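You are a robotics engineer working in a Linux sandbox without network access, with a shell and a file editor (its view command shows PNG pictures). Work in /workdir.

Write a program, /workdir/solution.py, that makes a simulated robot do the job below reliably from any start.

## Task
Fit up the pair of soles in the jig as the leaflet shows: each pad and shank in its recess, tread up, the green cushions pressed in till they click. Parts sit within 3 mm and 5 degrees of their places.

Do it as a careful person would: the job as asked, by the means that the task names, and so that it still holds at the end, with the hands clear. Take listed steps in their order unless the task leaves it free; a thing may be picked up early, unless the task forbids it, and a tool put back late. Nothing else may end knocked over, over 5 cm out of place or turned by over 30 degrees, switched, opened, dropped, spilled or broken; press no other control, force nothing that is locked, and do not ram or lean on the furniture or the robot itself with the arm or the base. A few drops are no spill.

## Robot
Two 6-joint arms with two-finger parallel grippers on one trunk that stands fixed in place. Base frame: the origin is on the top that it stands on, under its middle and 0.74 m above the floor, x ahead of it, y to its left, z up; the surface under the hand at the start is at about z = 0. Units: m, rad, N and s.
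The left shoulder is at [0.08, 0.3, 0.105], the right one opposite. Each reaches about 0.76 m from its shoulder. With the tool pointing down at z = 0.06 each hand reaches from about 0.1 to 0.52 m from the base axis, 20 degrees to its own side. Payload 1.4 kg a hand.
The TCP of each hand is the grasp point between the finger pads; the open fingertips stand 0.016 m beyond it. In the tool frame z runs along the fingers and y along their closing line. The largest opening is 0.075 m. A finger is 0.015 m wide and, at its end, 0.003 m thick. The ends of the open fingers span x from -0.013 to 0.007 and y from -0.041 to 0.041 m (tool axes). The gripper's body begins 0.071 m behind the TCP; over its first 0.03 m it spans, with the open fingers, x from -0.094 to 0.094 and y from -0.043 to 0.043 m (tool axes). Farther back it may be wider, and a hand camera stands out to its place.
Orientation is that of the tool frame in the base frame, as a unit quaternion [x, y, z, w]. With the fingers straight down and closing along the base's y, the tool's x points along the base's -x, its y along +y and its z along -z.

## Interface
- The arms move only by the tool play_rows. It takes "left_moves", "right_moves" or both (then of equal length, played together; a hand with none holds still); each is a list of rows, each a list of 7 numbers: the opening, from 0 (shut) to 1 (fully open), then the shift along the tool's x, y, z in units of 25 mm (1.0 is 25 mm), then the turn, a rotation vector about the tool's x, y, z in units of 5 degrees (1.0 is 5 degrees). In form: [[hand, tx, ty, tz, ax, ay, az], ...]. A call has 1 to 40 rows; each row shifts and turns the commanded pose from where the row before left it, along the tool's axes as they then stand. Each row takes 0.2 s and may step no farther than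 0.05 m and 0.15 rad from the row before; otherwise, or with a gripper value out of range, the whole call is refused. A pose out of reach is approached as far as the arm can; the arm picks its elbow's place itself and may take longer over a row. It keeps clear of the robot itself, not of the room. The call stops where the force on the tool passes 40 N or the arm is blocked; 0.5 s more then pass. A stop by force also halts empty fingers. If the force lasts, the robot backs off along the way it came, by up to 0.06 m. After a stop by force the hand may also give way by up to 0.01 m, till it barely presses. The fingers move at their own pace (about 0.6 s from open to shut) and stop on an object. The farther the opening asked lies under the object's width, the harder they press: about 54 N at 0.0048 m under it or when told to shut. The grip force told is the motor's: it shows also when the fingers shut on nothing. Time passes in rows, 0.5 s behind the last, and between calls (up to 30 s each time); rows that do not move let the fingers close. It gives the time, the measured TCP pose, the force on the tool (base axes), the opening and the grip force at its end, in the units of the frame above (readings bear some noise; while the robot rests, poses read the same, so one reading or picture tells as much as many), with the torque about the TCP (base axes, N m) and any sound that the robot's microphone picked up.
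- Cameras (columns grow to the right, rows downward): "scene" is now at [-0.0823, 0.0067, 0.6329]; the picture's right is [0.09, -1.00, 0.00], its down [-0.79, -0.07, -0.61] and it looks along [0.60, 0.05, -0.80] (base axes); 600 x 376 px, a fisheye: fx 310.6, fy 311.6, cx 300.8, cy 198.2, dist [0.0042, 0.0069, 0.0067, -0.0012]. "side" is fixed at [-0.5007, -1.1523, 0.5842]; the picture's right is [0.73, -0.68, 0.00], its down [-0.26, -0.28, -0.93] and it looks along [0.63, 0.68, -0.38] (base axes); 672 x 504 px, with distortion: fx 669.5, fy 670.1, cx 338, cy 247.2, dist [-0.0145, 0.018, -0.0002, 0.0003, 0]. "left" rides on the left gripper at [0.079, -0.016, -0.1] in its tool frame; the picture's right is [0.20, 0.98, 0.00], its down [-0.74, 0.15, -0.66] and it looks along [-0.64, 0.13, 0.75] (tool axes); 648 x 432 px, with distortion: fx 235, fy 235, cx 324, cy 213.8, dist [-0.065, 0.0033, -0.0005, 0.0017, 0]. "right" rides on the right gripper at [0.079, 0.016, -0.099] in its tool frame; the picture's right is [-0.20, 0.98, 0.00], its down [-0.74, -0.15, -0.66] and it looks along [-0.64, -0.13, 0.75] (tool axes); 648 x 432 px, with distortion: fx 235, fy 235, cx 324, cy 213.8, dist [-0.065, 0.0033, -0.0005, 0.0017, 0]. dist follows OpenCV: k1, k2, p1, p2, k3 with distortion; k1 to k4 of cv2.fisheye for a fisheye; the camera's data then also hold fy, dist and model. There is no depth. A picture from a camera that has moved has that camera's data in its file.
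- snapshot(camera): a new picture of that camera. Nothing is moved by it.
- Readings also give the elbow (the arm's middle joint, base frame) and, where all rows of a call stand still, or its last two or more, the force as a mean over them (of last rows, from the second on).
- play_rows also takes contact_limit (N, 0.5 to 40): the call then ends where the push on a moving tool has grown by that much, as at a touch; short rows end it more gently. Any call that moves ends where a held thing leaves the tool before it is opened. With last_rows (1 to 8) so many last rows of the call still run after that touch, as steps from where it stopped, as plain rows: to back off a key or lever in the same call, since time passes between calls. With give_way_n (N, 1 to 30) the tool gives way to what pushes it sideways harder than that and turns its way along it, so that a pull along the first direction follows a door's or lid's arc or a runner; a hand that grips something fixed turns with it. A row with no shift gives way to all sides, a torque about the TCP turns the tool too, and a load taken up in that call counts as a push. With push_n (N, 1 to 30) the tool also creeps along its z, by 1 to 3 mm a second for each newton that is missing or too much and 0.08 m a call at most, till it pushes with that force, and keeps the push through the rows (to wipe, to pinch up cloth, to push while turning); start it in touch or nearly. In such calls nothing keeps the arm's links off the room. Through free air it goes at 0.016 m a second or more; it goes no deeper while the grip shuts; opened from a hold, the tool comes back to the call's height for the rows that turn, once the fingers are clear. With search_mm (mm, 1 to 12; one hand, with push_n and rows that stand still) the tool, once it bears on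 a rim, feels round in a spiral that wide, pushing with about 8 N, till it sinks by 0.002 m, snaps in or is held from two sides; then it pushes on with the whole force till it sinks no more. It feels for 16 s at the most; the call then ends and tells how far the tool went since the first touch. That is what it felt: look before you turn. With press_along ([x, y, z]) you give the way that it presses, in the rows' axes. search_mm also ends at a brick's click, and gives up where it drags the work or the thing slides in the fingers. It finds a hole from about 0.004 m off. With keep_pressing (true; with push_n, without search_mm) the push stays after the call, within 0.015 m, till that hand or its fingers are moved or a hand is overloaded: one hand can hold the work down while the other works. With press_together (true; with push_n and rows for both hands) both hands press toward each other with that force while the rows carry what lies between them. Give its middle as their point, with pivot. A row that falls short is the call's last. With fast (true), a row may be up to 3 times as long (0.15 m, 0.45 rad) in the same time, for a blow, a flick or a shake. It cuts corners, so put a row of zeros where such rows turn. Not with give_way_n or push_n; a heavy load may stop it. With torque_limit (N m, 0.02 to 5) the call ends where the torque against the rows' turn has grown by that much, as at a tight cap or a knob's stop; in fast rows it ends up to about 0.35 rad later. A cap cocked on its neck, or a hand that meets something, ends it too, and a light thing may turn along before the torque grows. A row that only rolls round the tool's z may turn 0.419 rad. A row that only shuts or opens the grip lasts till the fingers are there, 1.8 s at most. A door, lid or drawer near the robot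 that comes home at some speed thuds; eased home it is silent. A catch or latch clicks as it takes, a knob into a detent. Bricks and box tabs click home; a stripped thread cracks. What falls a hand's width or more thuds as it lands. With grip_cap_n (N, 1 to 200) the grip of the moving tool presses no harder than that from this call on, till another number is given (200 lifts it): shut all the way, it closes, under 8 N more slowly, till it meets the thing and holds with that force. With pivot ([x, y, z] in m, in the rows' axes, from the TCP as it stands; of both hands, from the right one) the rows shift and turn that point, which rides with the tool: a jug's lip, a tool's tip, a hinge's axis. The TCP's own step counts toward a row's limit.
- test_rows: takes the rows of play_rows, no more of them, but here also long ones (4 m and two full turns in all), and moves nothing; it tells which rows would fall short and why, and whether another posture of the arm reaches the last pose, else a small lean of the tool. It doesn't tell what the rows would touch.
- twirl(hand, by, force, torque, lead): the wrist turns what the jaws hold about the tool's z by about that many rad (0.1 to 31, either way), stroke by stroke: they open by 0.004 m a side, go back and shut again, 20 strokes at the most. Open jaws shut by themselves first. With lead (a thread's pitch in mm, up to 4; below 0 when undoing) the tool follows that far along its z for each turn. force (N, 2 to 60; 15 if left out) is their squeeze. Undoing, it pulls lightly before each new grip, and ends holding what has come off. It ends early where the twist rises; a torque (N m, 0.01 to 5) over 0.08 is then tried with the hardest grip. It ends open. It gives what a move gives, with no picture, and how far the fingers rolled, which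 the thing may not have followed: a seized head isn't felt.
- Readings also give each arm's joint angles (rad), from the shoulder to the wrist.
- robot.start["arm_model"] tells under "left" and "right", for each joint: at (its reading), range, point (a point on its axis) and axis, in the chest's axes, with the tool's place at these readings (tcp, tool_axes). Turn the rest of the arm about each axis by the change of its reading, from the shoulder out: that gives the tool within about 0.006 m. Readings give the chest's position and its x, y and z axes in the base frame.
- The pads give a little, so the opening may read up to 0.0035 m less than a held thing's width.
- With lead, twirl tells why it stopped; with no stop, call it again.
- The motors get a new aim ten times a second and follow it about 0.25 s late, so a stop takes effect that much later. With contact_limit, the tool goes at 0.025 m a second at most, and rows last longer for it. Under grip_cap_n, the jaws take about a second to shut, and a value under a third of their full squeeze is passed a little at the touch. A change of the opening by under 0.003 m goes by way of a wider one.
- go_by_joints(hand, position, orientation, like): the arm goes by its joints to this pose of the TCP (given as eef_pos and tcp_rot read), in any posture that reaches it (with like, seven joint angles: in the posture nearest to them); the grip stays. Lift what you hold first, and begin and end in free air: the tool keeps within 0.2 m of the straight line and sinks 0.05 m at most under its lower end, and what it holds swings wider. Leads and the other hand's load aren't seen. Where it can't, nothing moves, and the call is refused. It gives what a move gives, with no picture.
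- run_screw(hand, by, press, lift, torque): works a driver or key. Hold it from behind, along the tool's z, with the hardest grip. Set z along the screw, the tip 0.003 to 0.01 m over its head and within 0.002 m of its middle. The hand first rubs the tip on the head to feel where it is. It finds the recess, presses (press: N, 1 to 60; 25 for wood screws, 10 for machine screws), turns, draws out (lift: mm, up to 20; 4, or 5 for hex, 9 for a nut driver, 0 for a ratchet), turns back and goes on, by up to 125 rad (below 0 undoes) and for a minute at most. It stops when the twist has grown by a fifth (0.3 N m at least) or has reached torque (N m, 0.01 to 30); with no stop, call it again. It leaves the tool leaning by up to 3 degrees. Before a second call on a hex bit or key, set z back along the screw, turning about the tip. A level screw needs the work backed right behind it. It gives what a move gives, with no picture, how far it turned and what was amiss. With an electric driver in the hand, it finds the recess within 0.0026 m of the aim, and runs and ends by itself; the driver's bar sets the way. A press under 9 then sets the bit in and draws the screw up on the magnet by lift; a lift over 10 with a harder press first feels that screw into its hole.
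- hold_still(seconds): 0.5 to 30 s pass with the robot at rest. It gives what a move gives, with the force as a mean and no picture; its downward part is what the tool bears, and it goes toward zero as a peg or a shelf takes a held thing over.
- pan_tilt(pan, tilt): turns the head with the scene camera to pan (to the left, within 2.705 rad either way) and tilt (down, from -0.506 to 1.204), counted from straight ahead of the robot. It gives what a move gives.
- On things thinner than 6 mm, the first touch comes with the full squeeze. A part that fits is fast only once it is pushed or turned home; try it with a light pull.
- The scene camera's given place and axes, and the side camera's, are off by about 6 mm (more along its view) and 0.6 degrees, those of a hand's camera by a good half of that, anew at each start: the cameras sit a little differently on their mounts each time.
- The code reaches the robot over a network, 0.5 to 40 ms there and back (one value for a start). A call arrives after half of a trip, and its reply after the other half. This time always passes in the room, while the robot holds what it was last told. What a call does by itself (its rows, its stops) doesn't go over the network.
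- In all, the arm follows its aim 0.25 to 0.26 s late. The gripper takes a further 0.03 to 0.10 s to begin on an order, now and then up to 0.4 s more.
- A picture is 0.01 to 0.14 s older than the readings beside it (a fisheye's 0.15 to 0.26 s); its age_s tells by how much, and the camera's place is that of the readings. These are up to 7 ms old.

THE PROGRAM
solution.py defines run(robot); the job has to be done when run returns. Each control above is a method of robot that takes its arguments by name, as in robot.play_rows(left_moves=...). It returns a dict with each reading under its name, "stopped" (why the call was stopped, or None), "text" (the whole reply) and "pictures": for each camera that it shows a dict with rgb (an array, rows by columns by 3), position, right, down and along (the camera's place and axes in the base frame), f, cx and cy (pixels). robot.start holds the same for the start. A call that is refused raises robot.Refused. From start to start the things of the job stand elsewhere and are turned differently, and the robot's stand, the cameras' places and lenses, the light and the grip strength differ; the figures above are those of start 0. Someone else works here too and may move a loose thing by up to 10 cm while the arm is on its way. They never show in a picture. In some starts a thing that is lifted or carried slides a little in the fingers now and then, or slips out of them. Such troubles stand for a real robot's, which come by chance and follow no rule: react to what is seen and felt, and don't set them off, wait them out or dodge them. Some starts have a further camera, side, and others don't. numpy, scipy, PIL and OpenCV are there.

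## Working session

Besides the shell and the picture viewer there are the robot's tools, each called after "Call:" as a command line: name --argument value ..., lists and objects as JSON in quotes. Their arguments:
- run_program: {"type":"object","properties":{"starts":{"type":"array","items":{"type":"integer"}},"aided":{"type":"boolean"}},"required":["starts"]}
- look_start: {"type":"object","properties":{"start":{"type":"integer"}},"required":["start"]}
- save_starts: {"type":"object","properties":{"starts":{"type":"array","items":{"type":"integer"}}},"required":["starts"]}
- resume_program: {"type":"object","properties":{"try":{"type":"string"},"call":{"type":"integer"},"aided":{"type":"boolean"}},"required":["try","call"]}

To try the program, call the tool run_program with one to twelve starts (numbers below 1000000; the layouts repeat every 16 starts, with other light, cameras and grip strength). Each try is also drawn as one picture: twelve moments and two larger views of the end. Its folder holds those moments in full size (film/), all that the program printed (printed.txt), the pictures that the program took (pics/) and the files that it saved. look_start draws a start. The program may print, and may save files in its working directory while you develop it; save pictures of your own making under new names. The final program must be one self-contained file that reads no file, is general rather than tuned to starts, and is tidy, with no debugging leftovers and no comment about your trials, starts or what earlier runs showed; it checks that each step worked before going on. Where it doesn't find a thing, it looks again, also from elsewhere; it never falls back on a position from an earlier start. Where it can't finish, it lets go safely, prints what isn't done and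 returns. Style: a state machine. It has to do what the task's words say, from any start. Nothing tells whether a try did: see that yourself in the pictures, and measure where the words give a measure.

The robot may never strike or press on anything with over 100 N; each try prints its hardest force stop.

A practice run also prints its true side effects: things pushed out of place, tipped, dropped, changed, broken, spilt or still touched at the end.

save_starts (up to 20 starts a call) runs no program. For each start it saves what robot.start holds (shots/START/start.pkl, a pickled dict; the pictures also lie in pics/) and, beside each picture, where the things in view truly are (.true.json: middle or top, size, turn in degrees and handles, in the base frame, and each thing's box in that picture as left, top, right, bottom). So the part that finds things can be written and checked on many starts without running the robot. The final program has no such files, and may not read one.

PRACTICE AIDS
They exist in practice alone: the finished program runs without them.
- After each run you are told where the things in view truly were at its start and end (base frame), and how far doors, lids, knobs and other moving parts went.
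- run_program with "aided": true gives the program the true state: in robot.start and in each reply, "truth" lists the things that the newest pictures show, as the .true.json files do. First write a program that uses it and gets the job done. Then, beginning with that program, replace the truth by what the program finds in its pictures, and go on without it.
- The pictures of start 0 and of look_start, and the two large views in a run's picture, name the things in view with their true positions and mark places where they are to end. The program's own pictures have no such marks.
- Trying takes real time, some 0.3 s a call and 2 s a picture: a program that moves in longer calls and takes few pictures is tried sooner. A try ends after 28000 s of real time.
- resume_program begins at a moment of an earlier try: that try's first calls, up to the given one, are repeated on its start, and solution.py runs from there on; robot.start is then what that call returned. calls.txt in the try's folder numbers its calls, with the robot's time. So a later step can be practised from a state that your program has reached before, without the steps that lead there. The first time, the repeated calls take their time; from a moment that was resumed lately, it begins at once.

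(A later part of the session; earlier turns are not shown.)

View /workdir/v/a.png

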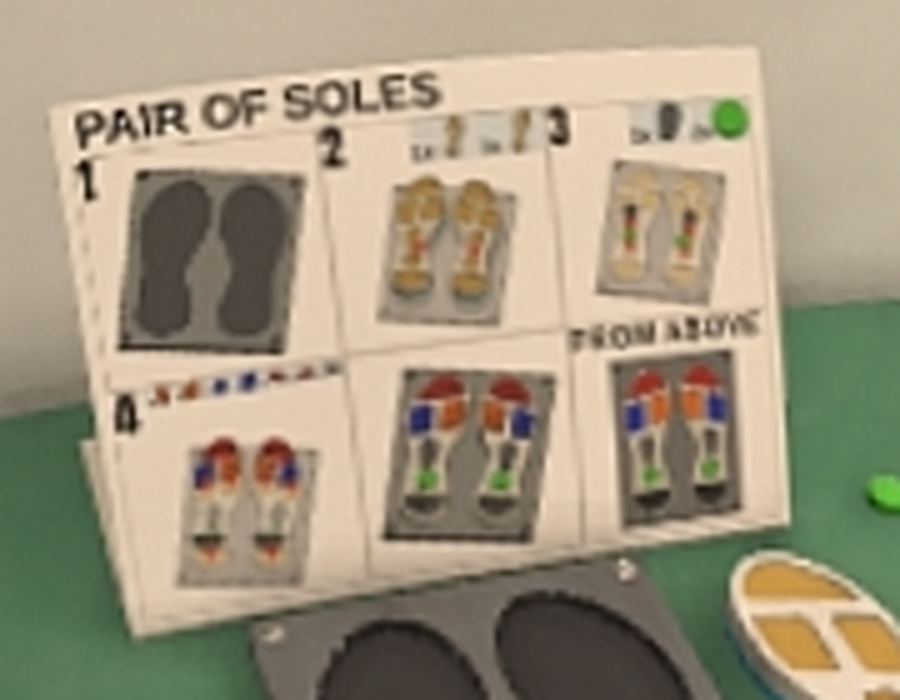

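```bash
cd /workdir; cat > solution.py <<'EOF'
import numpy as np, os, sys, time
def run(robot):
    print(os.getcwd(), os.listdir('.'), sys.version, os.cpu_count())
    print([m for m in dir(robot) if not m.startswith('_')])
    def show(tag, r):
        print(tag, 'clock', r.get('clock'), 'pos', r.get('left_eef_pos'), r.get('left_tcp_rot'), 'F', r.get('left_ft_force'), 'pics', list(r.get('pictures', {}).keys()), r['stopped'])
    t=time.time()
    r = robot.play_rows(left_moves=[[1,0,0,-1,0,0,0]]*2)
    print(time.time()-t); print(r['text']); print(list(r.keys()))
    show('up', r)
    for i in range(3):
        t=time.time(); r = robot.play_rows(left_moves=[[1,0,0,0,0,0,0]]); show('still %.2f'%(time.time()-t), r)
    for i in range(10):
        r = robot.play_rows(left_moves=[[1,0,0.04,0,0,0,0]]); show('y+1mm', r)
    for i in range(10):
        r = robot.play_rows(left_moves=[[1,0,-0.04,0,0,0,0]]); show('y-1mm', r)
    for i in range(10):
        r = robot.play_rows(left_moves=[[1,0.04,0,0,0,0,0]]); show('x+1mm', r)
    for i in range(10):
        r = robot.play_rows(left_moves=[[1,-0.04,0,0,0,0,0]]); show('x-1mm', r)
    for i in range(10):
        r = robot.play_rows(left_moves=[[1,0,0,0.04,0,0,0]]); show('z+1mm', r)
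    for i in range(10):
        r = robot.play_rows(left_moves=[[1,0,0,-0.04,0,0,0]]); show('z-1mm', r)
    t=time.time(); r = robot.snapshot(camera='left'); print(time.time()-t, r['text'], list(r.keys()))
    t=time.time(); r = robot.test_rows(left_moves=[[1,-16,0,0,0,0,0]]); print(time.time()-t, r)
    t=time.time(); r = robot.test_rows(left_moves=[[1,12,0,4,0,0,0]]); print(time.time()-t, r)
    t=time.time(); r = robot.test_rows(left_moves=[[1,1,0,1,0,0,0]]); print(time.time()-t, r)
    t=time.time(); r = robot.pan_tilt(pan=-0.3, tilt=0.8); print(time.time()-t, r['text'], list(r.keys()))
    t=time.time(); r = robot.hold_still(seconds=0.5); print(time.time()-t, r['text'], list(r.keys()))
    t=time.time(); r = robot.go_by_joints(hand='left', position=[0.35,0.2,0.2], orientation=[0,1,0,0]); print(time.time()-t, r['text'], list(r.keys()))
EOF
```

```text
(no output)
```

Call:
run_program --starts '[0]'

```text
start 0: the program crashed; ended at 48 s after 71 calls; force stops 0; side effects: none; picture: runs/002_start0/film.png
truly, at the start (base frame, m): right midsole middle [0.369, 0.136, 0.012], turned -177.0 degrees; heel pad middle [0.179, -0.332, 0.006], turned -90.0 degrees; shank middle [0.523, 0.164, 0.005], turned 130.0 degrees; right outer pad middle [0.334, -0.609, 0.006], turned -73.0 degrees; right inner pad middle [0.228, 0.125, 0.006], turned 170.0 degrees; right toe pad middle [0.115, 0.182, 0.006], turned 68.0 degrees; left midsole middle [0.389, -0.371, 0.012], turned -97.0 degrees; heel pad middle [0.41, 0.355, 0.006], turned -52.0 degrees; shank middle [0.274, -0.677, 0.005], turned -118.0 degrees; left outer pad middle [0.537, 0.033, 0.006], turned 100.0 degrees; left inner pad middle [0.586, -0.507, 0.006], turned -89.0 degrees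; left toe pad middle [0.43, -0.593, 0.006], turned -52.0 degrees; heel cushion middle [0.527, 0.288, 0.005], turned -132.0 degrees; heel cushion middle [0.315, -0.535, 0.005], turned 5.0 degrees; leaflet middle [0.658, -0.227, 0.133], turned -90.0 degrees
truly, at the end (base frame, m): right midsole middle [0.369, 0.136, 0.012], turned -177.0 degrees; heel pad middle [0.179, -0.332, 0.006], turned -90.0 degrees; shank middle [0.523, 0.164, 0.005], turned 130.0 degrees; right outer pad middle [0.334, -0.609, 0.006], turned -73.0 degrees; right inner pad middle [0.228, 0.125, 0.006], turned 170.0 degrees; right toe pad middle [0.115, 0.182, 0.006], turned 68.0 degrees; left midsole middle [0.389, -0.371, 0.012], turned -97.0 degrees; heel pad middle [0.41, 0.355, 0.006], turned -52.0 degrees; shank middle [0.274, -0.677, 0.005], turned -118.0 degrees; left outer pad middle [0.537, 0.033, 0.006], turned 100.0 degrees; left inner pad middle [0.586, -0.507, 0.006], turned -89.0 degrees; left toe pad middle [0.43, -0.593, 0.006], turned -52.0 degrees; heel cushion middle [0.527, 0.288, 0.005], turned -132.0 degrees; heel cushion middle [0.315, -0.535, 0.005], turned 5.0 degrees; leaflet middle [0.658, -0.227, 0.133], turned -90.0 degrees
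 [0.0, 1.0, 0.0], [0.0, 0.0, 1.0]]
head pan, tilt: [-0.3, 0.799] ['stopped', 'text', 'clock', 'left_eef_pos', 'left_tcp_rot', 'left_ft_force', 'left_torque', 'left_gripper_width', 'left_finger_force', 'left_joint angles', 'left_elbow', 'right_eef_pos', 'right_tcp_rot', 'right_ft_force', 'right_torque', 'right_gripper_width', 'right_finger_force', 'right_joint angles', 'right_elbow', 'chest position', 'chest axes', 'head pan, tilt', 'pictures']
0.8907485008239746 clock: 48.1
left_eef_pos: [0.3944, 0.2958, 0.1536]
left_tcp_rot: [0.0, 1.0, -0.007, 0.002]
left_ft_force: [-7.2, 0.5, -4.0]
left_mean force: [-7.43, 0.48, -4.15]
left_torque: [-0.03, -0.05, -0.06]
left_gripper_width: 0.0748
left_finger_force: 0.0
left_joint angles: [0.005, 0.431, 0.0, 1.185, 1.522, 1.557, 0.005]
left_elbow: [0.189, 0.3006, 0.3446]
right_eef_pos: [0.3981, -0.2939, 0.1249]
right_tcp_rot: [0.003, 1.0, 0.005, -0.003]
right_ft_force: [0.4, 0.2, -0.2]
right_mean force: [0.03, -0.02, 0.22]
right_torque: [-0.01, 0.02, 0.03]
right_gripper_width: 0.075
right_finger_force: 0.1
right_joint angles: [0.01, 0.44, 0.0, 1.286, 1.422, 1.56, 0.016]
right_elbow: [0.1927, -0.2995, 0.345]
chest position: [-0.0, -0.0001, 0.1051]
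chest axes: [[1.0, 0.0, 0.0], [0.0, 1.0, 0.0], [0.0, 0.0, 1.0]]
head pan, tilt: [-0.3, 0.799] ['stopped', 'text', 'clock', 'left_eef_pos', 'left_tcp_rot', 'left_ft_force', 'left_mean force', 'left_torque', 'left_gripper_width', 'left_finger_force', 'left_joint angles', 'left_elbow', 'right_eef_pos', 'right_tcp_rot', 'right_ft_force', 'right_mean force', 'right_torque', 'right_gripper_width', 'right_finger_force', 'right_joint angles', 'right_elbow', 'chest position', 'chest axes', 'head pan, tilt', 'pictures']
Traceback (most recent call last):
  File "solution.py", line 31, in run
    t=time.time(); r = robot.go_by_joints(hand='left', position=[0.35,0.2,0.2], orientation=[0,1,0,0]); print(time.time()-t, r['text'], list(r.keys()))
                       ~~~~~~~~~~~~~~~~~~^^^^^^^^^^^^^^^^^^^^^^^^^^^^^^^^^^^^^^^^^^^^^^^^^^^^^^^^^^^^^
Refused: it found no way there; nothing moved
```

```bash
cd /workdir; ls runs/002_start0 runs/002_start0/*/; cut -c1-420 runs/002_start0/printed.txt | grep -v -E '^(right_|chest|left_el|left_tor|left_fin)' | head -150; head -5 runs/002_start0/calls.txt
```

```text
runs/002_start0:
calls.txt
film
film.png
pics
printed.txt
solution.py

runs/002_start0/film/:
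00_0s.png
01_5s.png
02_11s.png
03_11s.png
04_17s.png
05_22s.png
06_28s.png
07_34s.png
08_39s.png
09_39s.png
10_45s.png
11_48s.png

runs/002_start0/pics/:
000_left.json
000_left.png
000_right.json
000_right.png
000_scene.json
000_scene.png
000_side.json
000_side.png
073_left.json
073_left.png
/workdir/runs/002_start0 ['.link', 'solution.py', 'printed.txt', 'pics'] 3.13.15 (main, Aug  5 2026, 12:25:43) [GCC 15.3.0] 2
['Refused', 'start']
0.7059035301208496
clock: 1.0
left_eef_pos: [0.3997, 0.294, 0.1531]
left_tcp_rot: [-0.003, 1.0, -0.007, 0.014]
left_ft_force: [-6.0, 0.9, -3.3]
left_gripper_width: 0.0748
left_joint angles: [0.009, 0.429, 0.0, 1.183, 1.501, 1.557, 0.014]
left hand out of reach, approached as far as the arm can: row 2 (row 2: joint 4 at its end (1 is at the shoulder); short by 0.004 m and 0.0 rad)
left joints allow a turn about the tool's z of: [2.094, -2.094]
head pan, tilt: [0.086, 0.92]
['stopped', 'text', 'clock', 'left_eef_pos', 'left_tcp_rot', 'left_ft_force', 'left_torque', 'left_gripper_width', 'left_finger_force', 'left_joint angles', 'left_elbow', 'left hand out of reach, approached as far as the arm can', 'right_eef_pos', 'right_tcp_rot', 'right_ft_force', 'right_torque', 'right_gripper_width', 'right_finger_force', 'right_joint angles', 'right_elbow', "left joints allow a turn about the too
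up clock 1.0 pos [0.3997, 0.294, 0.1531] [-0.003, 1.0, -0.007, 0.014] F [-6.0, 0.9, -3.3] pics [] None
still 0.54 clock 1.7 pos [0.3945, 0.294, 0.1543] [-0.003, 1.0, -0.007, 0.003] F [-6.8, -0.9, -3.3] pics [] None
still 0.54 clock 2.4 pos [0.3946, 0.294, 0.1543] [-0.003, 1.0, -0.007, 0.003] F [-5.9, -0.7, -4.5] pics [] None
still 0.54 clock 3.1 pos [0.3946, 0.294, 0.1543] [-0.003, 1.0, -0.007, 0.003] F [-6.3, 0.2, -3.2] pics [] None
y+1mm clock 3.8 pos [0.3946, 0.2943, 0.1543] [-0.003, 1.0, -0.007, 0.003] F [-7.2, -1.5, -4.0] pics [] None
y+1mm clock 4.5 pos [0.3947, 0.2944, 0.1543] [-0.003, 1.0, -0.007, 0.003] F [-7.2, 0.0, -4.2] pics [] None
y+1mm clock 5.2 pos [0.3946, 0.2947, 0.1545] [-0.003, 1.0, -0.007, 0.003] F [-6.6, -0.5, -3.0] pics [] None
y+1mm clock 6.0 pos [0.3946, 0.2951, 0.1545] [-0.003, 1.0, -0.007, 0.003] F [-7.6, -0.7, -3.3] pics [] None
y+1mm clock 6.7 pos [0.3946, 0.2962, 0.1543] [-0.004, 1.0, -0.007, 0.003] F [-7.0, -0.8, -3.7] pics [] None
y+1mm clock 7.4 pos [0.3947, 0.2978, 0.1543] [-0.004, 1.0, -0.007, 0.003] F [-7.3, -0.7, -3.9] pics [] None
y+1mm clock 8.1 pos [0.3946, 0.299, 0.1544] [-0.004, 1.0, -0.007, 0.003] F [-6.4, -0.5, -4.3] pics [] None
y+1mm clock 8.8 pos [0.3946, 0.2992, 0.1544] [-0.004, 1.0, -0.007, 0.003] F [-7.2, -1.4, -3.5] pics [] None
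y+1mm clock 9.5 pos [0.3947, 0.3006, 0.1546] [-0.004, 1.0, -0.007, 0.003] F [-6.8, -1.4, -3.8] pics [] None
y+1mm clock 10.2 pos [0.3947, 0.3009, 0.1546] [-0.004, 1.0, -0.007, 0.003] F [-6.8, -1.0, -4.0] pics [] None
y-1mm clock 10.9 pos [0.3947, 0.3008, 0.1546] [-0.004, 1.0, -0.007, 0.003] F [-6.9, -1.7, -3.9] pics [] None
y-1mm clock 11.6 pos [0.3947, 0.3007, 0.1547] [-0.004, 1.0, -0.007, 0.003] F [-7.9, -0.7, -3.6] pics [] None
y-1mm clock 12.3 pos [0.3947, 0.3004, 0.1547] [-0.003, 1.0, -0.007, 0.003] F [-6.1, 0.6, -3.4] pics [] None
y-1mm clock 13.1 pos [0.3948, 0.3001, 0.1548] [-0.003, 1.0, -0.007, 0.003] F [-4.6, -0.1, -2.7] pics [] None
y-1mm clock 13.8 pos [0.3949, 0.2993, 0.1546] [-0.003, 1.0, -0.007, 0.003] F [-6.2, 0.6, -2.2] pics [] None
y-1mm clock 14.5 pos [0.3949, 0.299, 0.1546] [-0.003, 1.0, -0.007, 0.003] F [-5.3, 0.6, -3.3] pics [] None
y-1mm clock 15.2 pos [0.3949, 0.2987, 0.1546] [-0.002, 1.0, -0.007, 0.003] F [-4.9, 0.9, -3.0] pics [] None
y-1mm clock 15.9 pos [0.3949, 0.2986, 0.1546] [-0.002, 1.0, -0.007, 0.003] F [-4.4, 0.4, -3.4] pics [] None
y-1mm clock 16.6 pos [0.3949, 0.2984, 0.1546] [-0.002, 1.0, -0.007, 0.003] F [-5.3, 0.6, -4.1] pics [] None
y-1mm clock 17.3 pos [0.395, 0.2974, 0.155] [-0.001, 1.0, -0.007, 0.003] F [-6.4, 1.4, -3.1] pics [] None
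x+1mm clock 18.0 pos [0.3951, 0.2972, 0.155] [-0.001, 1.0, -0.007, 0.003] F [-3.2, 0.9, -1.7] pics [] None
x+1mm clock 18.8 pos [0.3954, 0.2967, 0.155] [-0.001, 1.0, -0.007, 0.004] F [0.4, 1.1, 0.3] pics [] None
x+1mm clock 19.5 pos [0.3953, 0.2967, 0.1551] [-0.001, 1.0, -0.007, 0.004] F [1.3, 0.8, 0.9] pics [] None
x+1mm clock 20.2 pos [0.3953, 0.2967, 0.1551] [-0.001, 1.0, -0.007, 0.004] F [3.7, 0.7, 3.2] pics [] None
x+1mm clock 20.9 pos [0.3944, 0.2965, 0.1541] [-0.001, 1.0, -0.007, 0.001] F [4.5, 0.4, 3.2] pics [] None
x+1mm clock 21.6 pos [0.3932, 0.2968, 0.1532] [-0.001, 1.0, -0.007, -0.001] F [4.2, 0.9, 2.6] pics [] None
x+1mm clock 22.3 pos [0.3921, 0.2967, 0.1518] [-0.001, 1.0, -0.007, -0.004] F [6.4, 0.9, 3.0] pics [] None
x+1mm clock 23.0 pos [0.3913, 0.2965, 0.151] [-0.001, 1.0, -0.007, -0.006] F [6.5, 0.6, 3.2] pics [] None
x+1mm clock 23.7 pos [0.3899, 0.2967, 0.1499] [-0.001, 1.0, -0.007, -0.01] F [7.2, 0.9, 2.6] pics [] None
x+1mm clock 24.4 pos [0.3884, 0.2966, 0.1489] [-0.001, 1.0, -0.007, -0.012] F [7.8, -0.2, 2.3] pics [] None
x-1mm clock 25.2 pos [0.3884, 0.2965, 0.149] [-0.001, 1.0, -0.007, -0.011] F [7.7, 1.4, 2.3] pics [] None
x-1mm clock 25.9 pos [0.3883, 0.2964, 0.149] [-0.001, 1.0, -0.007, -0.011] F [4.8, 0.2, 1.4] pics [] None
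x-1mm clock 26.6 pos [0.3883, 0.2964, 0.149] [0.0, 1.0, -0.007, -0.012] F [2.9, 1.0, -0.4] pics [] None
x-1mm clock 27.3 pos [0.3883, 0.2964, 0.149] [0.0, 1.0, -0.007, -0.012] F [-0.9, 1.2, -0.3] pics [] None
x-1mm clock 28.0 pos [0.3883, 0.2964, 0.149] [0.0, 1.0, -0.007, -0.012] F [-2.2, 2.0, -3.1] pics [] None
x-1mm clock 28.7 pos [0.3887, 0.2965, 0.1496] [0.0, 1.0, -0.007, -0.01] F [-4.6, 0.3, -3.7] pics [] None
x-1mm clock 29.4 pos [0.3892, 0.2964, 0.15] [0.0, 1.0, -0.007, -0.009] F [-4.8, 0.4, -3.8] pics [] None
x-1mm clock 30.1 pos [0.3908, 0.2964, 0.1513] [0.0, 1.0, -0.007, -0.005] F [-5.5, 0.9, -4.4] pics [] None
x-1mm clock 30.9 pos [0.3926, 0.2963, 0.1532] [0.0, 1.0, -0.007, -0.002] F [-6.6, 0.6, -4.2] pics [] None
x-1mm clock 31.6 pos [0.3939, 0.2962, 0.1543] [0.0, 1.0, -0.007, 0.002] F [-6.0, 0.4, -3.3] pics [] None
z+1mm clock 32.3 pos [0.394, 0.2962, 0.1544] [0.0, 1.0, -0.007, 0.002] F [-7.9, 0.3, -4.0] pics [] None
z+1mm clock 33.0 pos [0.3943, 0.2961, 0.1543] [0.0, 1.0, -0.007, 0.002] F [-6.7, 0.3, -2.8] pics [] None
z+1mm clock 33.7 pos [0.3946, 0.2962, 0.1545] [0.0, 1.0, -0.007, 0.002] F [-4.7, 0.5, -2.1] pics [] None
z+1mm clock 34.4 pos [0.3947, 0.2962, 0.1544] [0.0, 1.0, -0.007, 0.004] F [-4.4, 0.7, -2.2] pics [] None
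z+1mm clock 35.1 pos [0.3948, 0.2961, 0.1544] [0.0, 1.0, -0.007, 0.004] F [-2.7, 0.2, 0.0] pics [] None
z+1mm clock 35.8 pos [0.3954, 0.296, 0.1541] [0.0, 1.0, -0.007, 0.004] F [-1.4, 0.5, 0.6] pics [] None
z+1mm clock 36.5 pos [0.3966, 0.2961, 0.1538] [0.0, 1.0, -0.007, 0.007] F [1.5, 0.0, 3.6] pics [] None
z+1mm clock 37.2 pos [0.3967, 0.2963, 0.1524] [0.0, 1.0, -0.007, 0.006] F [1.1, -0.2, 2.2] pics [] None
z+1mm clock 38.0 pos [0.3969, 0.2962, 0.1523] [0.0, 1.0, -0.007, 0.007] F [1.8, 0.5, 2.2] pics [] None
z+1mm clock 38.7 pos [0.3963, 0.296, 0.1501] [0.0, 1.0, -0.007, 0.005] F [2.0, -0.1, 2.1] pics [] None
z-1mm clock 39.4 pos [0.3964, 0.296, 0.1498] [0.0, 1.0, -0.007, 0.005] F [1.7, 1.3, 3.2] pics [] None
z-1mm clock 40.1 pos [0.3962, 0.2959, 0.1498] [0.0, 1.0, -0.007, 0.004] F [-1.4, 0.7, 0.6] pics [] None
z-1mm clock 40.8 pos [0.3961, 0.2961, 0.1498] [0.0, 1.0, -0.007, 0.004] F [-2.5, 0.2, 0.1] pics [] None
z-1mm clock 41.5 pos [0.3959, 0.2959, 0.1499] [0.0, 1.0, -0.007, 0.003] F [-2.5, -0.9, -1.4] pics [] None
z-1mm clock 42.2 pos [0.3958, 0.2958, 0.1499] [0.0, 1.0, -0.007, 0.003] F [-4.3, 1.2, -3.2] pics [] None
z-1mm clock 42.9 pos [0.395, 0.2959, 0.1499] [0.0, 1.0, -0.007, 0.002] F [-5.3, 1.4, -3.0] pics [] None
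z-1mm clock 43.7 pos [0.3942, 0.2956, 0.1506] [0.0, 1.0, -0.007, 0.0] F [-7.5, 0.4, -4.0] pics [] None
z-1mm clock 44.4 pos [0.3941, 0.2956, 0.1508] [0.0, 1.0, -0.007, 0.0] F [-7.6, 0.3, -4.0] pics [] None
z-1mm clock 45.1 pos [0.3944, 0.2956, 0.1518] [0.0, 1.0, -0.007, 0.001] F [-7.2, 0.3, -4.5] pics [] None
z-1mm clock 45.8 pos [0.3944, 0.2958, 0.1534] [0.0, 1.0, -0.007, 0.002] F [-7.7, 0.5, -3.9] pics [] None
0.8298089504241943 taken ['stopped', 'text', 'taken', 'pictures']
0.2609372138977051 {'stopped': None, 'text': 'left hand would fall short: row 1 (row 1: joint 4 at its end (1 is at the shoulder); short by 0.395 m and 0.0 rad; no clear posture reaches the last pose from here)', 'left hand would fall short': 'row 1 (row 1: joint 4 at its end (1 is at the shoulder); short by 0.395 m and 0.0 rad; no clear posture reaches the last pose from here)', 'pictures': {}}
0.22410941123962402 {'stopped': None, 'text': "left hand would fall short: row 1 (row 1: the arm would meet the robot's body; short by 0.091 m and 0.0 rad; no clear posture reaches the last pose from here)", 'left hand would fall short': "row 1 (row 1: the arm would meet the robot's body; short by 0.091 m and 0.0 rad; no clear posture reaches the last pose from here)", 'pictures': {}}
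0.1372671127319336 {'stopped': None, 'text': 'every row is in reach', 'every row is in reach': '', 'pictures': {}}
0.8315365314483643 clock: 47.1
left_eef_pos: [0.3943, 0.2958, 0.1535]
left_tcp_rot: [0.0, 1.0, -0.007, 0.002]
left_ft_force: [-7.2, 0.4, -4.2]
left_gripper_width: 0.0748
left_joint angles: [0.005, 0.431, 0.0, 1.185, 1.522, 1.557, 0.005]
head pan, tilt: [-0.3, 0.799] ['stopped', 'text', 'clock', 'left_eef_pos', 'left_tcp_rot', 'left_ft_force', 'left_torque', 'left_gripper_width', 'left_finger_force', 'left_joint angles', 'left_elbow', 'right_eef_pos', 'right_tcp_rot', 'right_ft_force', 'right_torque', 'right_gripper_width', 'right_finger_force', 'right_joint angles', 'right_elbow', 'chest position', 'chest axes', 'head pan, tilt', 'pictures']
0.8907485008239746 clock: 48.1
left_eef_pos: [0.3944, 0.2958, 0.1536]
left_tcp_rot: [0.0, 1.0, -0.007, 0.002]
left_ft_force: [-7.2, 0.5, -4.0]
left_mean force: [-7.43, 0.48, -4.15]
left_gripper_width: 0.0748
left_joint angles: [0.005, 0.431, 0.0, 1.185, 1.522, 1.557, 0.005]
head pan, tilt: [-0.3, 0.799] ['stopped', 'text', 'clock', 'left_eef_pos', 'left_tcp_rot', 'left_ft_force', 'left_mean force', 'left_torque', 'left_gripper_width', 'left_finger_force', 'left_joint angles', 'left_elbow', 'right_eef_pos', 'right_tcp_rot', 'right_ft_force', 'right_mean force', 'right_torque', 'right_gripper_width', 'right_finger_force', 'right_joint angles', 'right_elbow', 'chest position', 'chest axes'
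Traceback (most recent call last):
  File "solution.py", line 31, in run
    t=time.time(); r = robot.go_by_joints(hand='left', position=[0.35,0.2,0.2], orientation=[0,1,0,0]); print(time.time()-t, r['text'], list(r.keys()))
                       ~~~~~~~~~~~~~~~~~~^^^^^^^^^^^^^^^^^^^^^^^^^^^^^^^^^^^^^^^^^^^^^^^^^^^^^^^^^^^^^
Refused: it found no way there; nothing moved
1 1.0 s play_rows
2 1.7 s play_rows
3 2.4 s play_rows
4 3.1 s play_rows
5 3.8 s play_rows
```

```bash
cd /workdir; python3 -c "
import pickle, numpy as np
np.set_printoptions(precision=4,suppress=True,linewidth=200)
for i in range(16):
    s=pickle.load(open(f'shots/{i}/start.pkl','rb'))
    p=s['pictures']
    print(i,s['chest position'],s['head pan, tilt'],p['scene']['position'],p['scene']['f'],p['left']['f'],p['left']['cx'],p['left']['cy'],p['left']['dist'],p['right']['f'],p['side']['position'])
    for h in ('left','right'):
        m=s['arm_model'][h]; P=np.array(m['point']); A=np.array(m['axis']); R=np.array(m['tool_axes']).T; t=np.array(m['tcp'])
        cam=p[h]; 
        from scipy.spatial.transform import Rotation as Ro
        Rt=Ro.from_quat(s[h+'_tcp_rot']).as_matrix()
        print('   ',h,P[0],np.round([np.linalg.norm(P[3]-P[1]),np.linalg.norm(P[4]-P[3])],4),R.T@(P[6]-t),R.T@(P[5]-t),R.T@(P[4]-t), 'cam',Rt.T@(cam['position']-s[h+'_eef_pos']),Rt.T@cam['along'], s[h+'_eef_pos'])
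"

```

```text
0 [-0.0, -0.0001, 0.1051] [0.086, 0.92] [-0.0823  0.0067  0.6329] 310.6 235.0 324.0 213.8 [-0.065   0.0033 -0.0005  0.0017  0.    ] 235.0 [-0.5007 -1.1523  0.5842]
    left [ 0.06    0.3    -0.0409] [0.2641 0.2522] [-0.0439  0.0001 -0.131 ] [-0.0834 -0.0006 -0.1663] [-0.044  -0.0009 -0.2403] cam [ 0.0797 -0.0157 -0.0996] [-0.6448  0.1323  0.7528] [0.3969, 0.2938, 0.1083]
    right [ 0.06   -0.3    -0.0409] [0.264  0.2522] [-0.0441  0.0001 -0.131 ] [-0.0835  0.0006 -0.1663] [-0.044   0.0008 -0.2403] cam [ 0.0798  0.0168 -0.1003] [-0.6436 -0.1321  0.7539] [0.398, -0.2942, 0.125]
1 [0.0002, -0.0002, 0.1051] [0.091, 1.201] [-0.1022  0.0053  0.6137] 310.6 235.0 324.0 213.8 [-0.065   0.0033 -0.0005  0.0017  0.    ] 235.0 [0.3624 0.9583 0.5826]
    left [ 0.06    0.3    -0.0409] [0.264  0.2523] [-0.0439  0.     -0.131 ] [-0.0835 -0.0005 -0.1663] [-0.044  -0.0007 -0.2403] cam [ 0.0788 -0.0161 -0.0996] [-0.6436  0.1337  0.7536] [0.3953, 0.2945, 0.119]
    right [ 0.06   -0.3    -0.0409] [0.264  0.2523] [-0.044 -0.    -0.131] [-0.0835  0.0005 -0.1662] [-0.044   0.0008 -0.2403] cam [ 0.0787  0.0172 -0.0998] [-0.6439 -0.134   0.7534] [0.3975, -0.2944, 0.1245]
2 [0.0, 0.0001, 0.1051] [0.218, 1.176] [-0.1015  0.013   0.6152] 310.6 235.0 324.0 213.8 [-0.065   0.0033 -0.0005  0.0017  0.    ] 235.0 [-0.4263 -1.1388  0.3901]
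    left [ 0.06    0.3    -0.0409] [0.264  0.2523] [-0.0439 -0.     -0.131 ] [-0.0835 -0.0007 -0.1663] [-0.0439 -0.0009 -0.2403] cam [ 0.0798 -0.0167 -0.0999] [-0.6432  0.1325  0.7542] [0.3979, 0.2941, 0.1179]
    right [ 0.06   -0.3    -0.0409] [0.264  0.2522] [-0.044 -0.    -0.131] [-0.0744 -0.0253 -0.1663] [-0.0436 -0.0005 -0.2403] cam [ 0.0801  0.0157 -0.1004] [-0.6427 -0.134   0.7544] [0.2409, -0.4923, 0.1249]
3 [-0.0001, 0.0, 0.105] [-0.066, 1.126] [-0.0963 -0.0043  0.6183] 310.6 235.0 324.0 213.8 [-0.065   0.0033 -0.0005  0.0017  0.    ] 235.0 [-0.519   1.1834  0.4194]
    left [ 0.06    0.3    -0.0409] [0.2641 0.2522] [-0.044  0.    -0.131] [-0.0635  0.0344 -0.1664] [-0.0435  0.0003 -0.2403] cam [ 0.0787 -0.0174 -0.0998] [-0.6414  0.133   0.7556] [0.1939, 0.6268, 0.1143]
    right [ 0.06   -0.3    -0.0409] [0.264  0.2523] [-0.044  0.    -0.131] [-0.0835  0.0005 -0.1663] [-0.044   0.0007 -0.2403] cam [ 0.0788  0.0155 -0.1006] [-0.642  -0.1329  0.7551] [0.3976, -0.2952, 0.1248]
4 [0.0, -0.0002, 0.1052] [-0.333, 0.815] [-0.0807 -0.0275  0.6414] 310.6 235.0 324.0 213.8 [-0.065   0.0033 -0.0005  0.0017  0.    ] 235.0 [-0.7194 -1.5932  0.8444]
    left [ 0.06    0.3    -0.0409] [0.264  0.2522] [-0.044  0.    -0.131] [-0.0834 -0.0005 -0.1663] [-0.0439 -0.0007 -0.2403] cam [ 0.0792 -0.0156 -0.0995] [-0.6449  0.1316  0.7528] [0.3976, 0.2941, 0.1169]
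    right [ 0.06   -0.3    -0.0409] [0.2641 0.2523] [-0.044  0.    -0.131] [-0.0834  0.0006 -0.1663] [-0.044   0.0009 -0.2403] cam [ 0.0791  0.017  -0.0999] [-0.6446 -0.132   0.7529] [0.3982, -0.2942, 0.1246]
5 [-0.0002, -0.0002, 0.105] [0.124, 1.201] [-0.1024  0.0072  0.6137] 310.6 235.0 324.0 213.8 [-0.065   0.0033 -0.0005  0.0017  0.    ] 235.0 [-0.2585 -0.7403  0.5673]
    left [ 0.06    0.3    -0.0409] [0.264  0.2523] [-0.0441 -0.0001 -0.131 ] [-0.0835 -0.0007 -0.1663] [-0.0441 -0.001  -0.2403] cam [ 0.0798 -0.0159 -0.0996] [-0.644   0.1317  0.7535] [0.3975, 0.2939, 0.1168]
    right [ 0.06   -0.3    -0.0409] [0.2641 0.2522] [-0.044   0.     -0.1311] [-0.0836  0.0006 -0.1664] [-0.044   0.0006 -0.2404] cam [ 0.0797  0.0166 -0.1001] [-0.6427 -0.1341  0.7543] [0.3985, -0.2946, 0.1244]
6 [0.0002, -0.0001, 0.105] [-0.169, 0.737] [-0.0734 -0.0148  0.6481] 310.6 235.0 324.0 213.8 [-0.065   0.0033 -0.0005  0.0017  0.    ] 235.0 [-0.7044 -1.2257  0.4459]
    left [ 0.06    0.3    -0.0409] [0.264  0.2522] [-0.044   0.0001 -0.131 ] [-0.0834 -0.0005 -0.1663] [-0.044  -0.0009 -0.2403] cam [ 0.0784 -0.0166 -0.0996] [-0.6437  0.1326  0.7537] [0.3974, 0.2939, 0.1172]
    right [ 0.06   -0.3    -0.0409] [0.264  0.2523] [-0.044  -0.0001 -0.131 ] [-0.0835  0.0006 -0.1663] [-0.044   0.0007 -0.2403] cam [ 0.0781  0.0162 -0.1002] [-0.6432 -0.133   0.7541] [0.3977, -0.2949, 0.1244]
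7 [0.0, 0.0, 0.1051] [-0.204, 1.201] [-0.1031 -0.0117  0.6137] 310.6 235.0 324.0 213.8 [-0.065   0.0033 -0.0005  0.0017  0.    ] 235.0 [-0.2107 -1.1713  0.3512]
    left [ 0.06    0.3    -0.0409] [0.264  0.2522] [-0.044 -0.    -0.131] [-0.0834 -0.0006 -0.1663] [-0.0439 -0.001  -0.2403] cam [ 0.0797 -0.0165 -0.0998] [-0.6418  0.1328  0.7553] [0.3969, 0.2938, 0.1177]
    right [ 0.06   -0.3    -0.0409] [0.2641 0.2522] [-0.0439  0.     -0.131 ] [-0.0835  0.0007 -0.1663] [-0.0439  0.0009 -0.2403] cam [ 0.0799  0.0161 -0.1003] [-0.6431 -0.1336  0.7541] [0.3978, -0.2942, 0.1249]
8 [0.0001, -0.0, 0.105] [-0.052, 0.915] [-0.0818 -0.0041  0.6333] 310.6 235.0 324.0 213.8 [-0.065   0.0033 -0.0005  0.0017  0.    ] 235.0 [-0.4057 -0.6082  0.4704]
    left [ 0.06    0.3    -0.0409] [0.264  0.2522] [-0.044 -0.    -0.131] [-0.0836 -0.0005 -0.1663] [-0.044  -0.001  -0.2403] cam [ 0.0783 -0.0164 -0.0997] [-0.6434  0.1344  0.7537] [0.3976, 0.2939, 0.1173]
    right [ 0.06   -0.3    -0.0409] [0.264  0.2523] [-0.0439 -0.     -0.131 ] [-0.0834  0.0004 -0.1663] [-0.044   0.001  -0.2403] cam [ 0.0783  0.0169 -0.1002] [-0.6424 -0.1333  0.7545] [0.3978, -0.2935, 0.125]
9 [-0.0001, 0.0001, 0.1051] [-0.759, 1.201] [-0.1179 -0.0399  0.6138] 310.6 235.0 324.0 213.8 [-0.065   0.0033 -0.0005  0.0017  0.    ] 235.0 [ 0.5087 -1.2566  0.4348]
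    left [ 0.06    0.3    -0.0409] [0.264  0.2522] [-0.044 -0.    -0.131] [-0.0835 -0.0007 -0.1664] [-0.044  -0.001  -0.2403] cam [ 0.0793 -0.0167 -0.0995] [-0.6445  0.131   0.7534] [0.3978, 0.2937, 0.1249]
    right [ 0.06   -0.3    -0.0409] [0.264  0.2523] [-0.0439  0.     -0.131 ] [-0.0656 -0.0331 -0.1663] [-0.0435 -0.0004 -0.2403] cam [ 0.0792  0.0157 -0.1   ] [-0.6427 -0.1358  0.754 ] [0.166, -0.5362, 0.1248]
10 [0.0001, 0.0, 0.105] [-0.072, 0.848] [-0.078  -0.0058  0.6387] 310.6 235.0 324.0 213.8 [-0.065   0.0033 -0.0005  0.0017  0.    ] 235.0 [-0.5233 -1.5859  0.6982]
    left [ 0.06    0.3    -0.0409] [0.264  0.2523] [-0.044  -0.     -0.1309] [-0.0835 -0.0005 -0.1662] [-0.044  -0.0011 -0.2402] cam [ 0.0797 -0.0165 -0.0997] [-0.6434  0.1321  0.7541] [0.3973, 0.2941, 0.1187]
    right [ 0.06   -0.3    -0.0409] [0.264  0.2523] [-0.0439  0.0001 -0.131 ] [-0.0835  0.0007 -0.1663] [-0.044   0.0002 -0.2403] cam [ 0.0798  0.0163 -0.1004] [-0.6425 -0.135   0.7543] [0.3978, -0.296, 0.1254]
11 [0.0001, 0.0002, 0.1048] [0.136, 1.201] [-0.1025  0.0079  0.6137] 310.6 235.0 324.0 213.8 [-0.065   0.0033 -0.0005  0.0017  0.    ] 235.0 [-0.5034 -1.4492  0.5324]
    left [ 0.06    0.3    -0.0409] [0.264  0.2522] [-0.044 -0.    -0.131] [-0.0835 -0.0006 -0.1663] [-0.0439 -0.0008 -0.2403] cam [ 0.0786 -0.0157 -0.0998] [-0.6424  0.1308  0.7551] [0.3979, 0.294, 0.1215]
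    right [ 0.06   -0.3    -0.0409] [0.2641 0.2522] [-0.044  0.    -0.131] [-0.0835  0.0004 -0.1662] [-0.0439  0.0009 -0.2403] cam [ 0.0787  0.0171 -0.1   ] [-0.6428 -0.1339  0.7543] [0.3976, -0.2941, 0.1245]
12 [-0.0001, 0.0001, 0.1052] [-0.26, 0.953] [-0.0866 -0.0195  0.6304] 310.6 235.0 324.0 213.8 [-0.065   0.0033 -0.0005  0.0017  0.    ] 235.0 [-0.1383 -1.1785  0.5384]
    left [ 0.06    0.3    -0.0409] [0.264  0.2523] [-0.0439 -0.0001 -0.131 ] [-0.0835 -0.0005 -0.1663] [-0.044  -0.001  -0.2403] cam [ 0.0793 -0.0166 -0.0994] [-0.6439  0.1329  0.7535] [0.397, 0.2946, 0.1176]
    right [ 0.06   -0.3    -0.0409] [0.264  0.2523] [-0.044   0.     -0.1311] [-0.0656 -0.0331 -0.1664] [-0.0435 -0.0003 -0.2403] cam [ 0.0796  0.016  -0.0997] [-0.6433 -0.1317  0.7542] [0.1656, -0.5358, 0.1248]
13 [-0.0001, -0.0001, 0.1051] [-0.349, 0.918] [-0.0866 -0.0267  0.6331] 310.6 235.0 324.0 213.8 [-0.065   0.0033 -0.0005  0.0017  0.    ] 235.0 [-0.3402  1.1461  0.4419]
    left [ 0.06    0.3    -0.0409] [0.2641 0.2522] [-0.044  0.    -0.131] [-0.0835 -0.0004 -0.1664] [-0.044  -0.0007 -0.2403] cam [ 0.0792 -0.0169 -0.1   ] [-0.6415  0.1348  0.7552] [0.3981, 0.2949, 0.111]
    right [ 0.06   -0.3    -0.0409] [0.264  0.2522] [-0.044  -0.0001 -0.131 ] [-0.0753 -0.0242 -0.1662] [-0.0436 -0.0005 -0.2403] cam [ 0.0793  0.0154 -0.1001] [-0.6424 -0.1316  0.755 ] [0.25, -0.4848, 0.1247]
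14 [0.0002, 0.0002, 0.1049] [-0.293, 1.175] [-0.1024 -0.0173  0.6152] 310.6 235.0 324.0 213.8 [-0.065   0.0033 -0.0005  0.0017  0.    ] 235.0 [0.2124 0.8266 0.3329]
    left [ 0.06    0.3    -0.0409] [0.2641 0.2522] [-0.044   0.0001 -0.131 ] [-0.0835 -0.0006 -0.1663] [-0.044  -0.0007 -0.2403] cam [ 0.0783 -0.0166 -0.0997] [-0.644   0.1327  0.7534] [0.3974, 0.2947, 0.1177]
    right [ 0.06   -0.3    -0.0409] [0.2641 0.2523] [-0.044  -0.     -0.1309] [-0.0705 -0.0292 -0.1663] [-0.0435 -0.0005 -0.2402] cam [ 0.0782  0.0163 -0.1002] [-0.6438 -0.1344  0.7533] [0.207, -0.5158, 0.1252]
15 [-0.0, -0.0, 0.1051] [0.093, 0.595] [-0.067   0.0086  0.6609] 310.6 235.0 324.0 213.8 [-0.065   0.0033 -0.0005  0.0017  0.    ] 235.0 [-0.3921  1.1719  0.4221]
    left [ 0.06    0.3    -0.0409] [0.264  0.2523] [-0.044 -0.    -0.131] [-0.0835 -0.0006 -0.1663] [-0.044  -0.001  -0.2403] cam [ 0.0796 -0.0162 -0.0997] [-0.6438  0.1336  0.7535] [0.3979, 0.2942, 0.1167]
    right [ 0.06   -0.3    -0.0409] [0.2641 0.2523] [-0.044 -0.    -0.131] [-0.0754 -0.024  -0.1663] [-0.0436 -0.0005 -0.2403] cam [ 0.08    0.0168 -0.1003] [-0.6439 -0.1327  0.7535] [0.251, -0.4836, 0.1247]
```

```bash
mkdir -p /workdir/dev && cd /workdir/dev && cat > kin.py <<'EOF'
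import numpy as np, cv2
from scipy.spatial.transform import Rotation
SIDE = {"left": 1.0, "right": -1.0}
BASE = {"left": np.array([0.06, 0.3, 0.105]), "right": np.array([0.06, -0.3, 0.105])}
SHOULDER_OUT, UPPER, FORE, FORE_BEND, WRIST = 0.02, 0.264, 0.25225, 0.2401, 0.074
HUB = np.array([-0.044, 0.0, -0.1663])
DOWN = np.diag([-1.0, 1.0, -1.0])
def rx(a):
    c, s = np.cos(a), np.sin(a); return np.array([[1, 0, 0], [0, c, -s], [0, s, c]])
def ry(a):
    c, s = np.cos(a), np.sin(a); return np.array([[c, 0, s], [0, 1, 0], [-s, 0, c]])
def rz(a):
    c, s = np.cos(a), np.sin(a); return np.array([[c, -s, 0], [s, c, 0], [0, 0, 1]])
def pose(R, p):
    T = np.eye(4); T[:3, :3] = R; T[:3, 3] = p; return T
def inv(T):
    return pose(T[:3, :3].T, -T[:3, :3].T @ T[:3, 3])
def rotvec(R): return Rotation.from_matrix(R).as_rotvec()
def rotmat(v): return Rotation.from_rotvec(v).as_matrix()
def wrap(a): return (a + np.pi) % (2 * np.pi) - np.pi
def joints_from_reading(hand, q):
    s = SIDE[hand]
    return np.array([-s * q[0], q[1], q[3], q[4], s * (q[5] - np.pi / 2), -s * q[6]])
def chain(hand, u):
    Rb = rz(u[0]); out = Rb[:, 0]; up = np.array([0, 0, 1.0])
    sh = BASE[hand] + SHOULDER_OUT * out
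    el = sh + UPPER * (np.sin(u[1]) * out + np.cos(u[1]) * up)
    b = u[1] + u[2] - FORE_BEND
    wr = el + FORE * (np.sin(b) * out + np.cos(b) * up)
    Rw = Rb @ ry(u[1] + u[2] + u[3] - np.pi)
    hub = wr - WRIST * Rw[:, 2]
    R = Rw @ rx(u[4]) @ DOWN @ rz(u[5])
    return sh, el, wr, hub, Rw, pose(R, hub - R @ HUB)
def fk(hand, u): return chain(hand, u)[-1]
LO = np.array([-2.5, -1.53, 0.30, -1.52, -1.5, -2.05]); HI = np.array([2.5, 2.05, 3.05, 1.52, 1.5, 2.05])
def ik(hand, T, check=True):
    R = T[:3, :3]; hub = T[:3, 3] + R @ HUB - BASE[hand]
    yaw = np.arctan2(hub[1], hub[0]); z = rz(-yaw) @ R[:, 2]
    lean = np.arcsin(np.clip(z[1], -1, 1)); pitch = np.arctan2(z[0], -z[2])
    r = np.hypot(hub[0], hub[1]) - SHOULDER_OUT - WRIST * np.sin(pitch); h = hub[2] + WRIST * np.cos(pitch)
    c = (r * r + h * h - UPPER ** 2 - FORE ** 2) / (2 * UPPER * FORE)
    if abs(c) > 1: return None
    bend = np.arccos(c)
    a = np.arctan2(r, h) - np.arctan2(FORE * np.sin(bend), UPPER + FORE * np.cos(bend))
    e = bend + FORE_BEND
    M = (rz(yaw) @ ry(-pitch) @ rx(lean) @ DOWN).T @ R
    u = np.array([yaw, a, e, np.pi - pitch - a - e, lean, np.arctan2(M[1, 0], M[0, 0])])
    if check and (np.any(u < LO) or np.any(u > HI)): return None
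    return u
def read_pose(r, hand):
    return pose(Rotation.from_quat(r[hand + "_tcp_rot"]).as_matrix(), r[hand + "_eef_pos"])
def cam_pose(p):
    R = np.column_stack([p["right"], p["down"], p["along"]]); U, _, Vt = np.linalg.svd(R)
    return pose(U @ Vt, p["position"])
def row(Ta, Tb, grip):
    D = inv(Ta) @ Tb
    return [float(grip)] + list(map(float, D[:3, 3] / 0.025)) + list(map(float, rotvec(D[:3, :3]) / np.radians(5)))
EOF
cat > t_kin.py <<'EOF'
from kin import *
import pickle
np.set_printoptions(precision=4,suppress=True,linewidth=200)
for i in (0,2,3,9):
    s=pickle.load(open(f'../shots/{i}/start.pkl','rb'))
    for h in SIDE:
        u=joints_from_reading(h,s['arm_model'][h]['at']); T=fk(h,u); Tr=read_pose(s,h); m=s['arm_model'][h]
        print(T[:3,3]-Tr[:3,3], T[:3,3]-np.array(m['tcp'])-[0,0,.105], rotvec(T[:3,:3].T@np.array(m['tool_axes']).T), ik(h,T)-u)
EOF
python3 t_kin.py; cd ..; python3 -c "
from PIL import Image
W=Image.new('RGB',(1344,1008))
for k,i in enumerate((5,8,14,2)):
    W.paste(Image.open(f'shots/{i}/pics/000_side.png'),((k%2)*672,(k//2)*504))
W.save('v/a.png')"
```

```text
[-0.      0.0001 -0.0002] [-0.      0.0001 -0.0001] [ 0.     -0.     -0.0001] [ 0.  0. -0.  0.  0.  0.]
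[ 0.0001 -0.     -0.    ] [ 0.0001  0.0001 -0.0001] [0.     0.     0.0001] [-0.  0. -0.  0.  0. -0.]
[-0. -0.  0.] [-0.     -0.     -0.0001] [0. 0. 0.] [-0.  0.  0. -0. -0. -0.]
[-0.     -0.0001  0.0001] [-0.     -0.0001 -0.0001] [-0.0001 -0.0001 -0.    ] [-0.  0.  0.  0. -0.  0.]
[ 0.0001 -0.0001  0.    ] [0. 0. 0.] [ 0.0001  0.     -0.0001] [ 0. -0.  0.  0.  0.  0.]
[0.     0.0001 0.    ] [ 0.      0.     -0.0001] [ 0. -0.  0.] [-0.  0. -0.  0.  0. -0.]
[ 0.0001  0.0002 -0.0001] [ 0.0001 -0.     -0.    ] [0.     0.0002 0.    ] [ 0. -0.  0. -0.  0.  0.]
[-0.0001 -0.     -0.0002] [-0.0001 -0.     -0.0001] [ 0.     -0.     -0.0001] [ 0. -0.  0.  0.  0. -0.]
```

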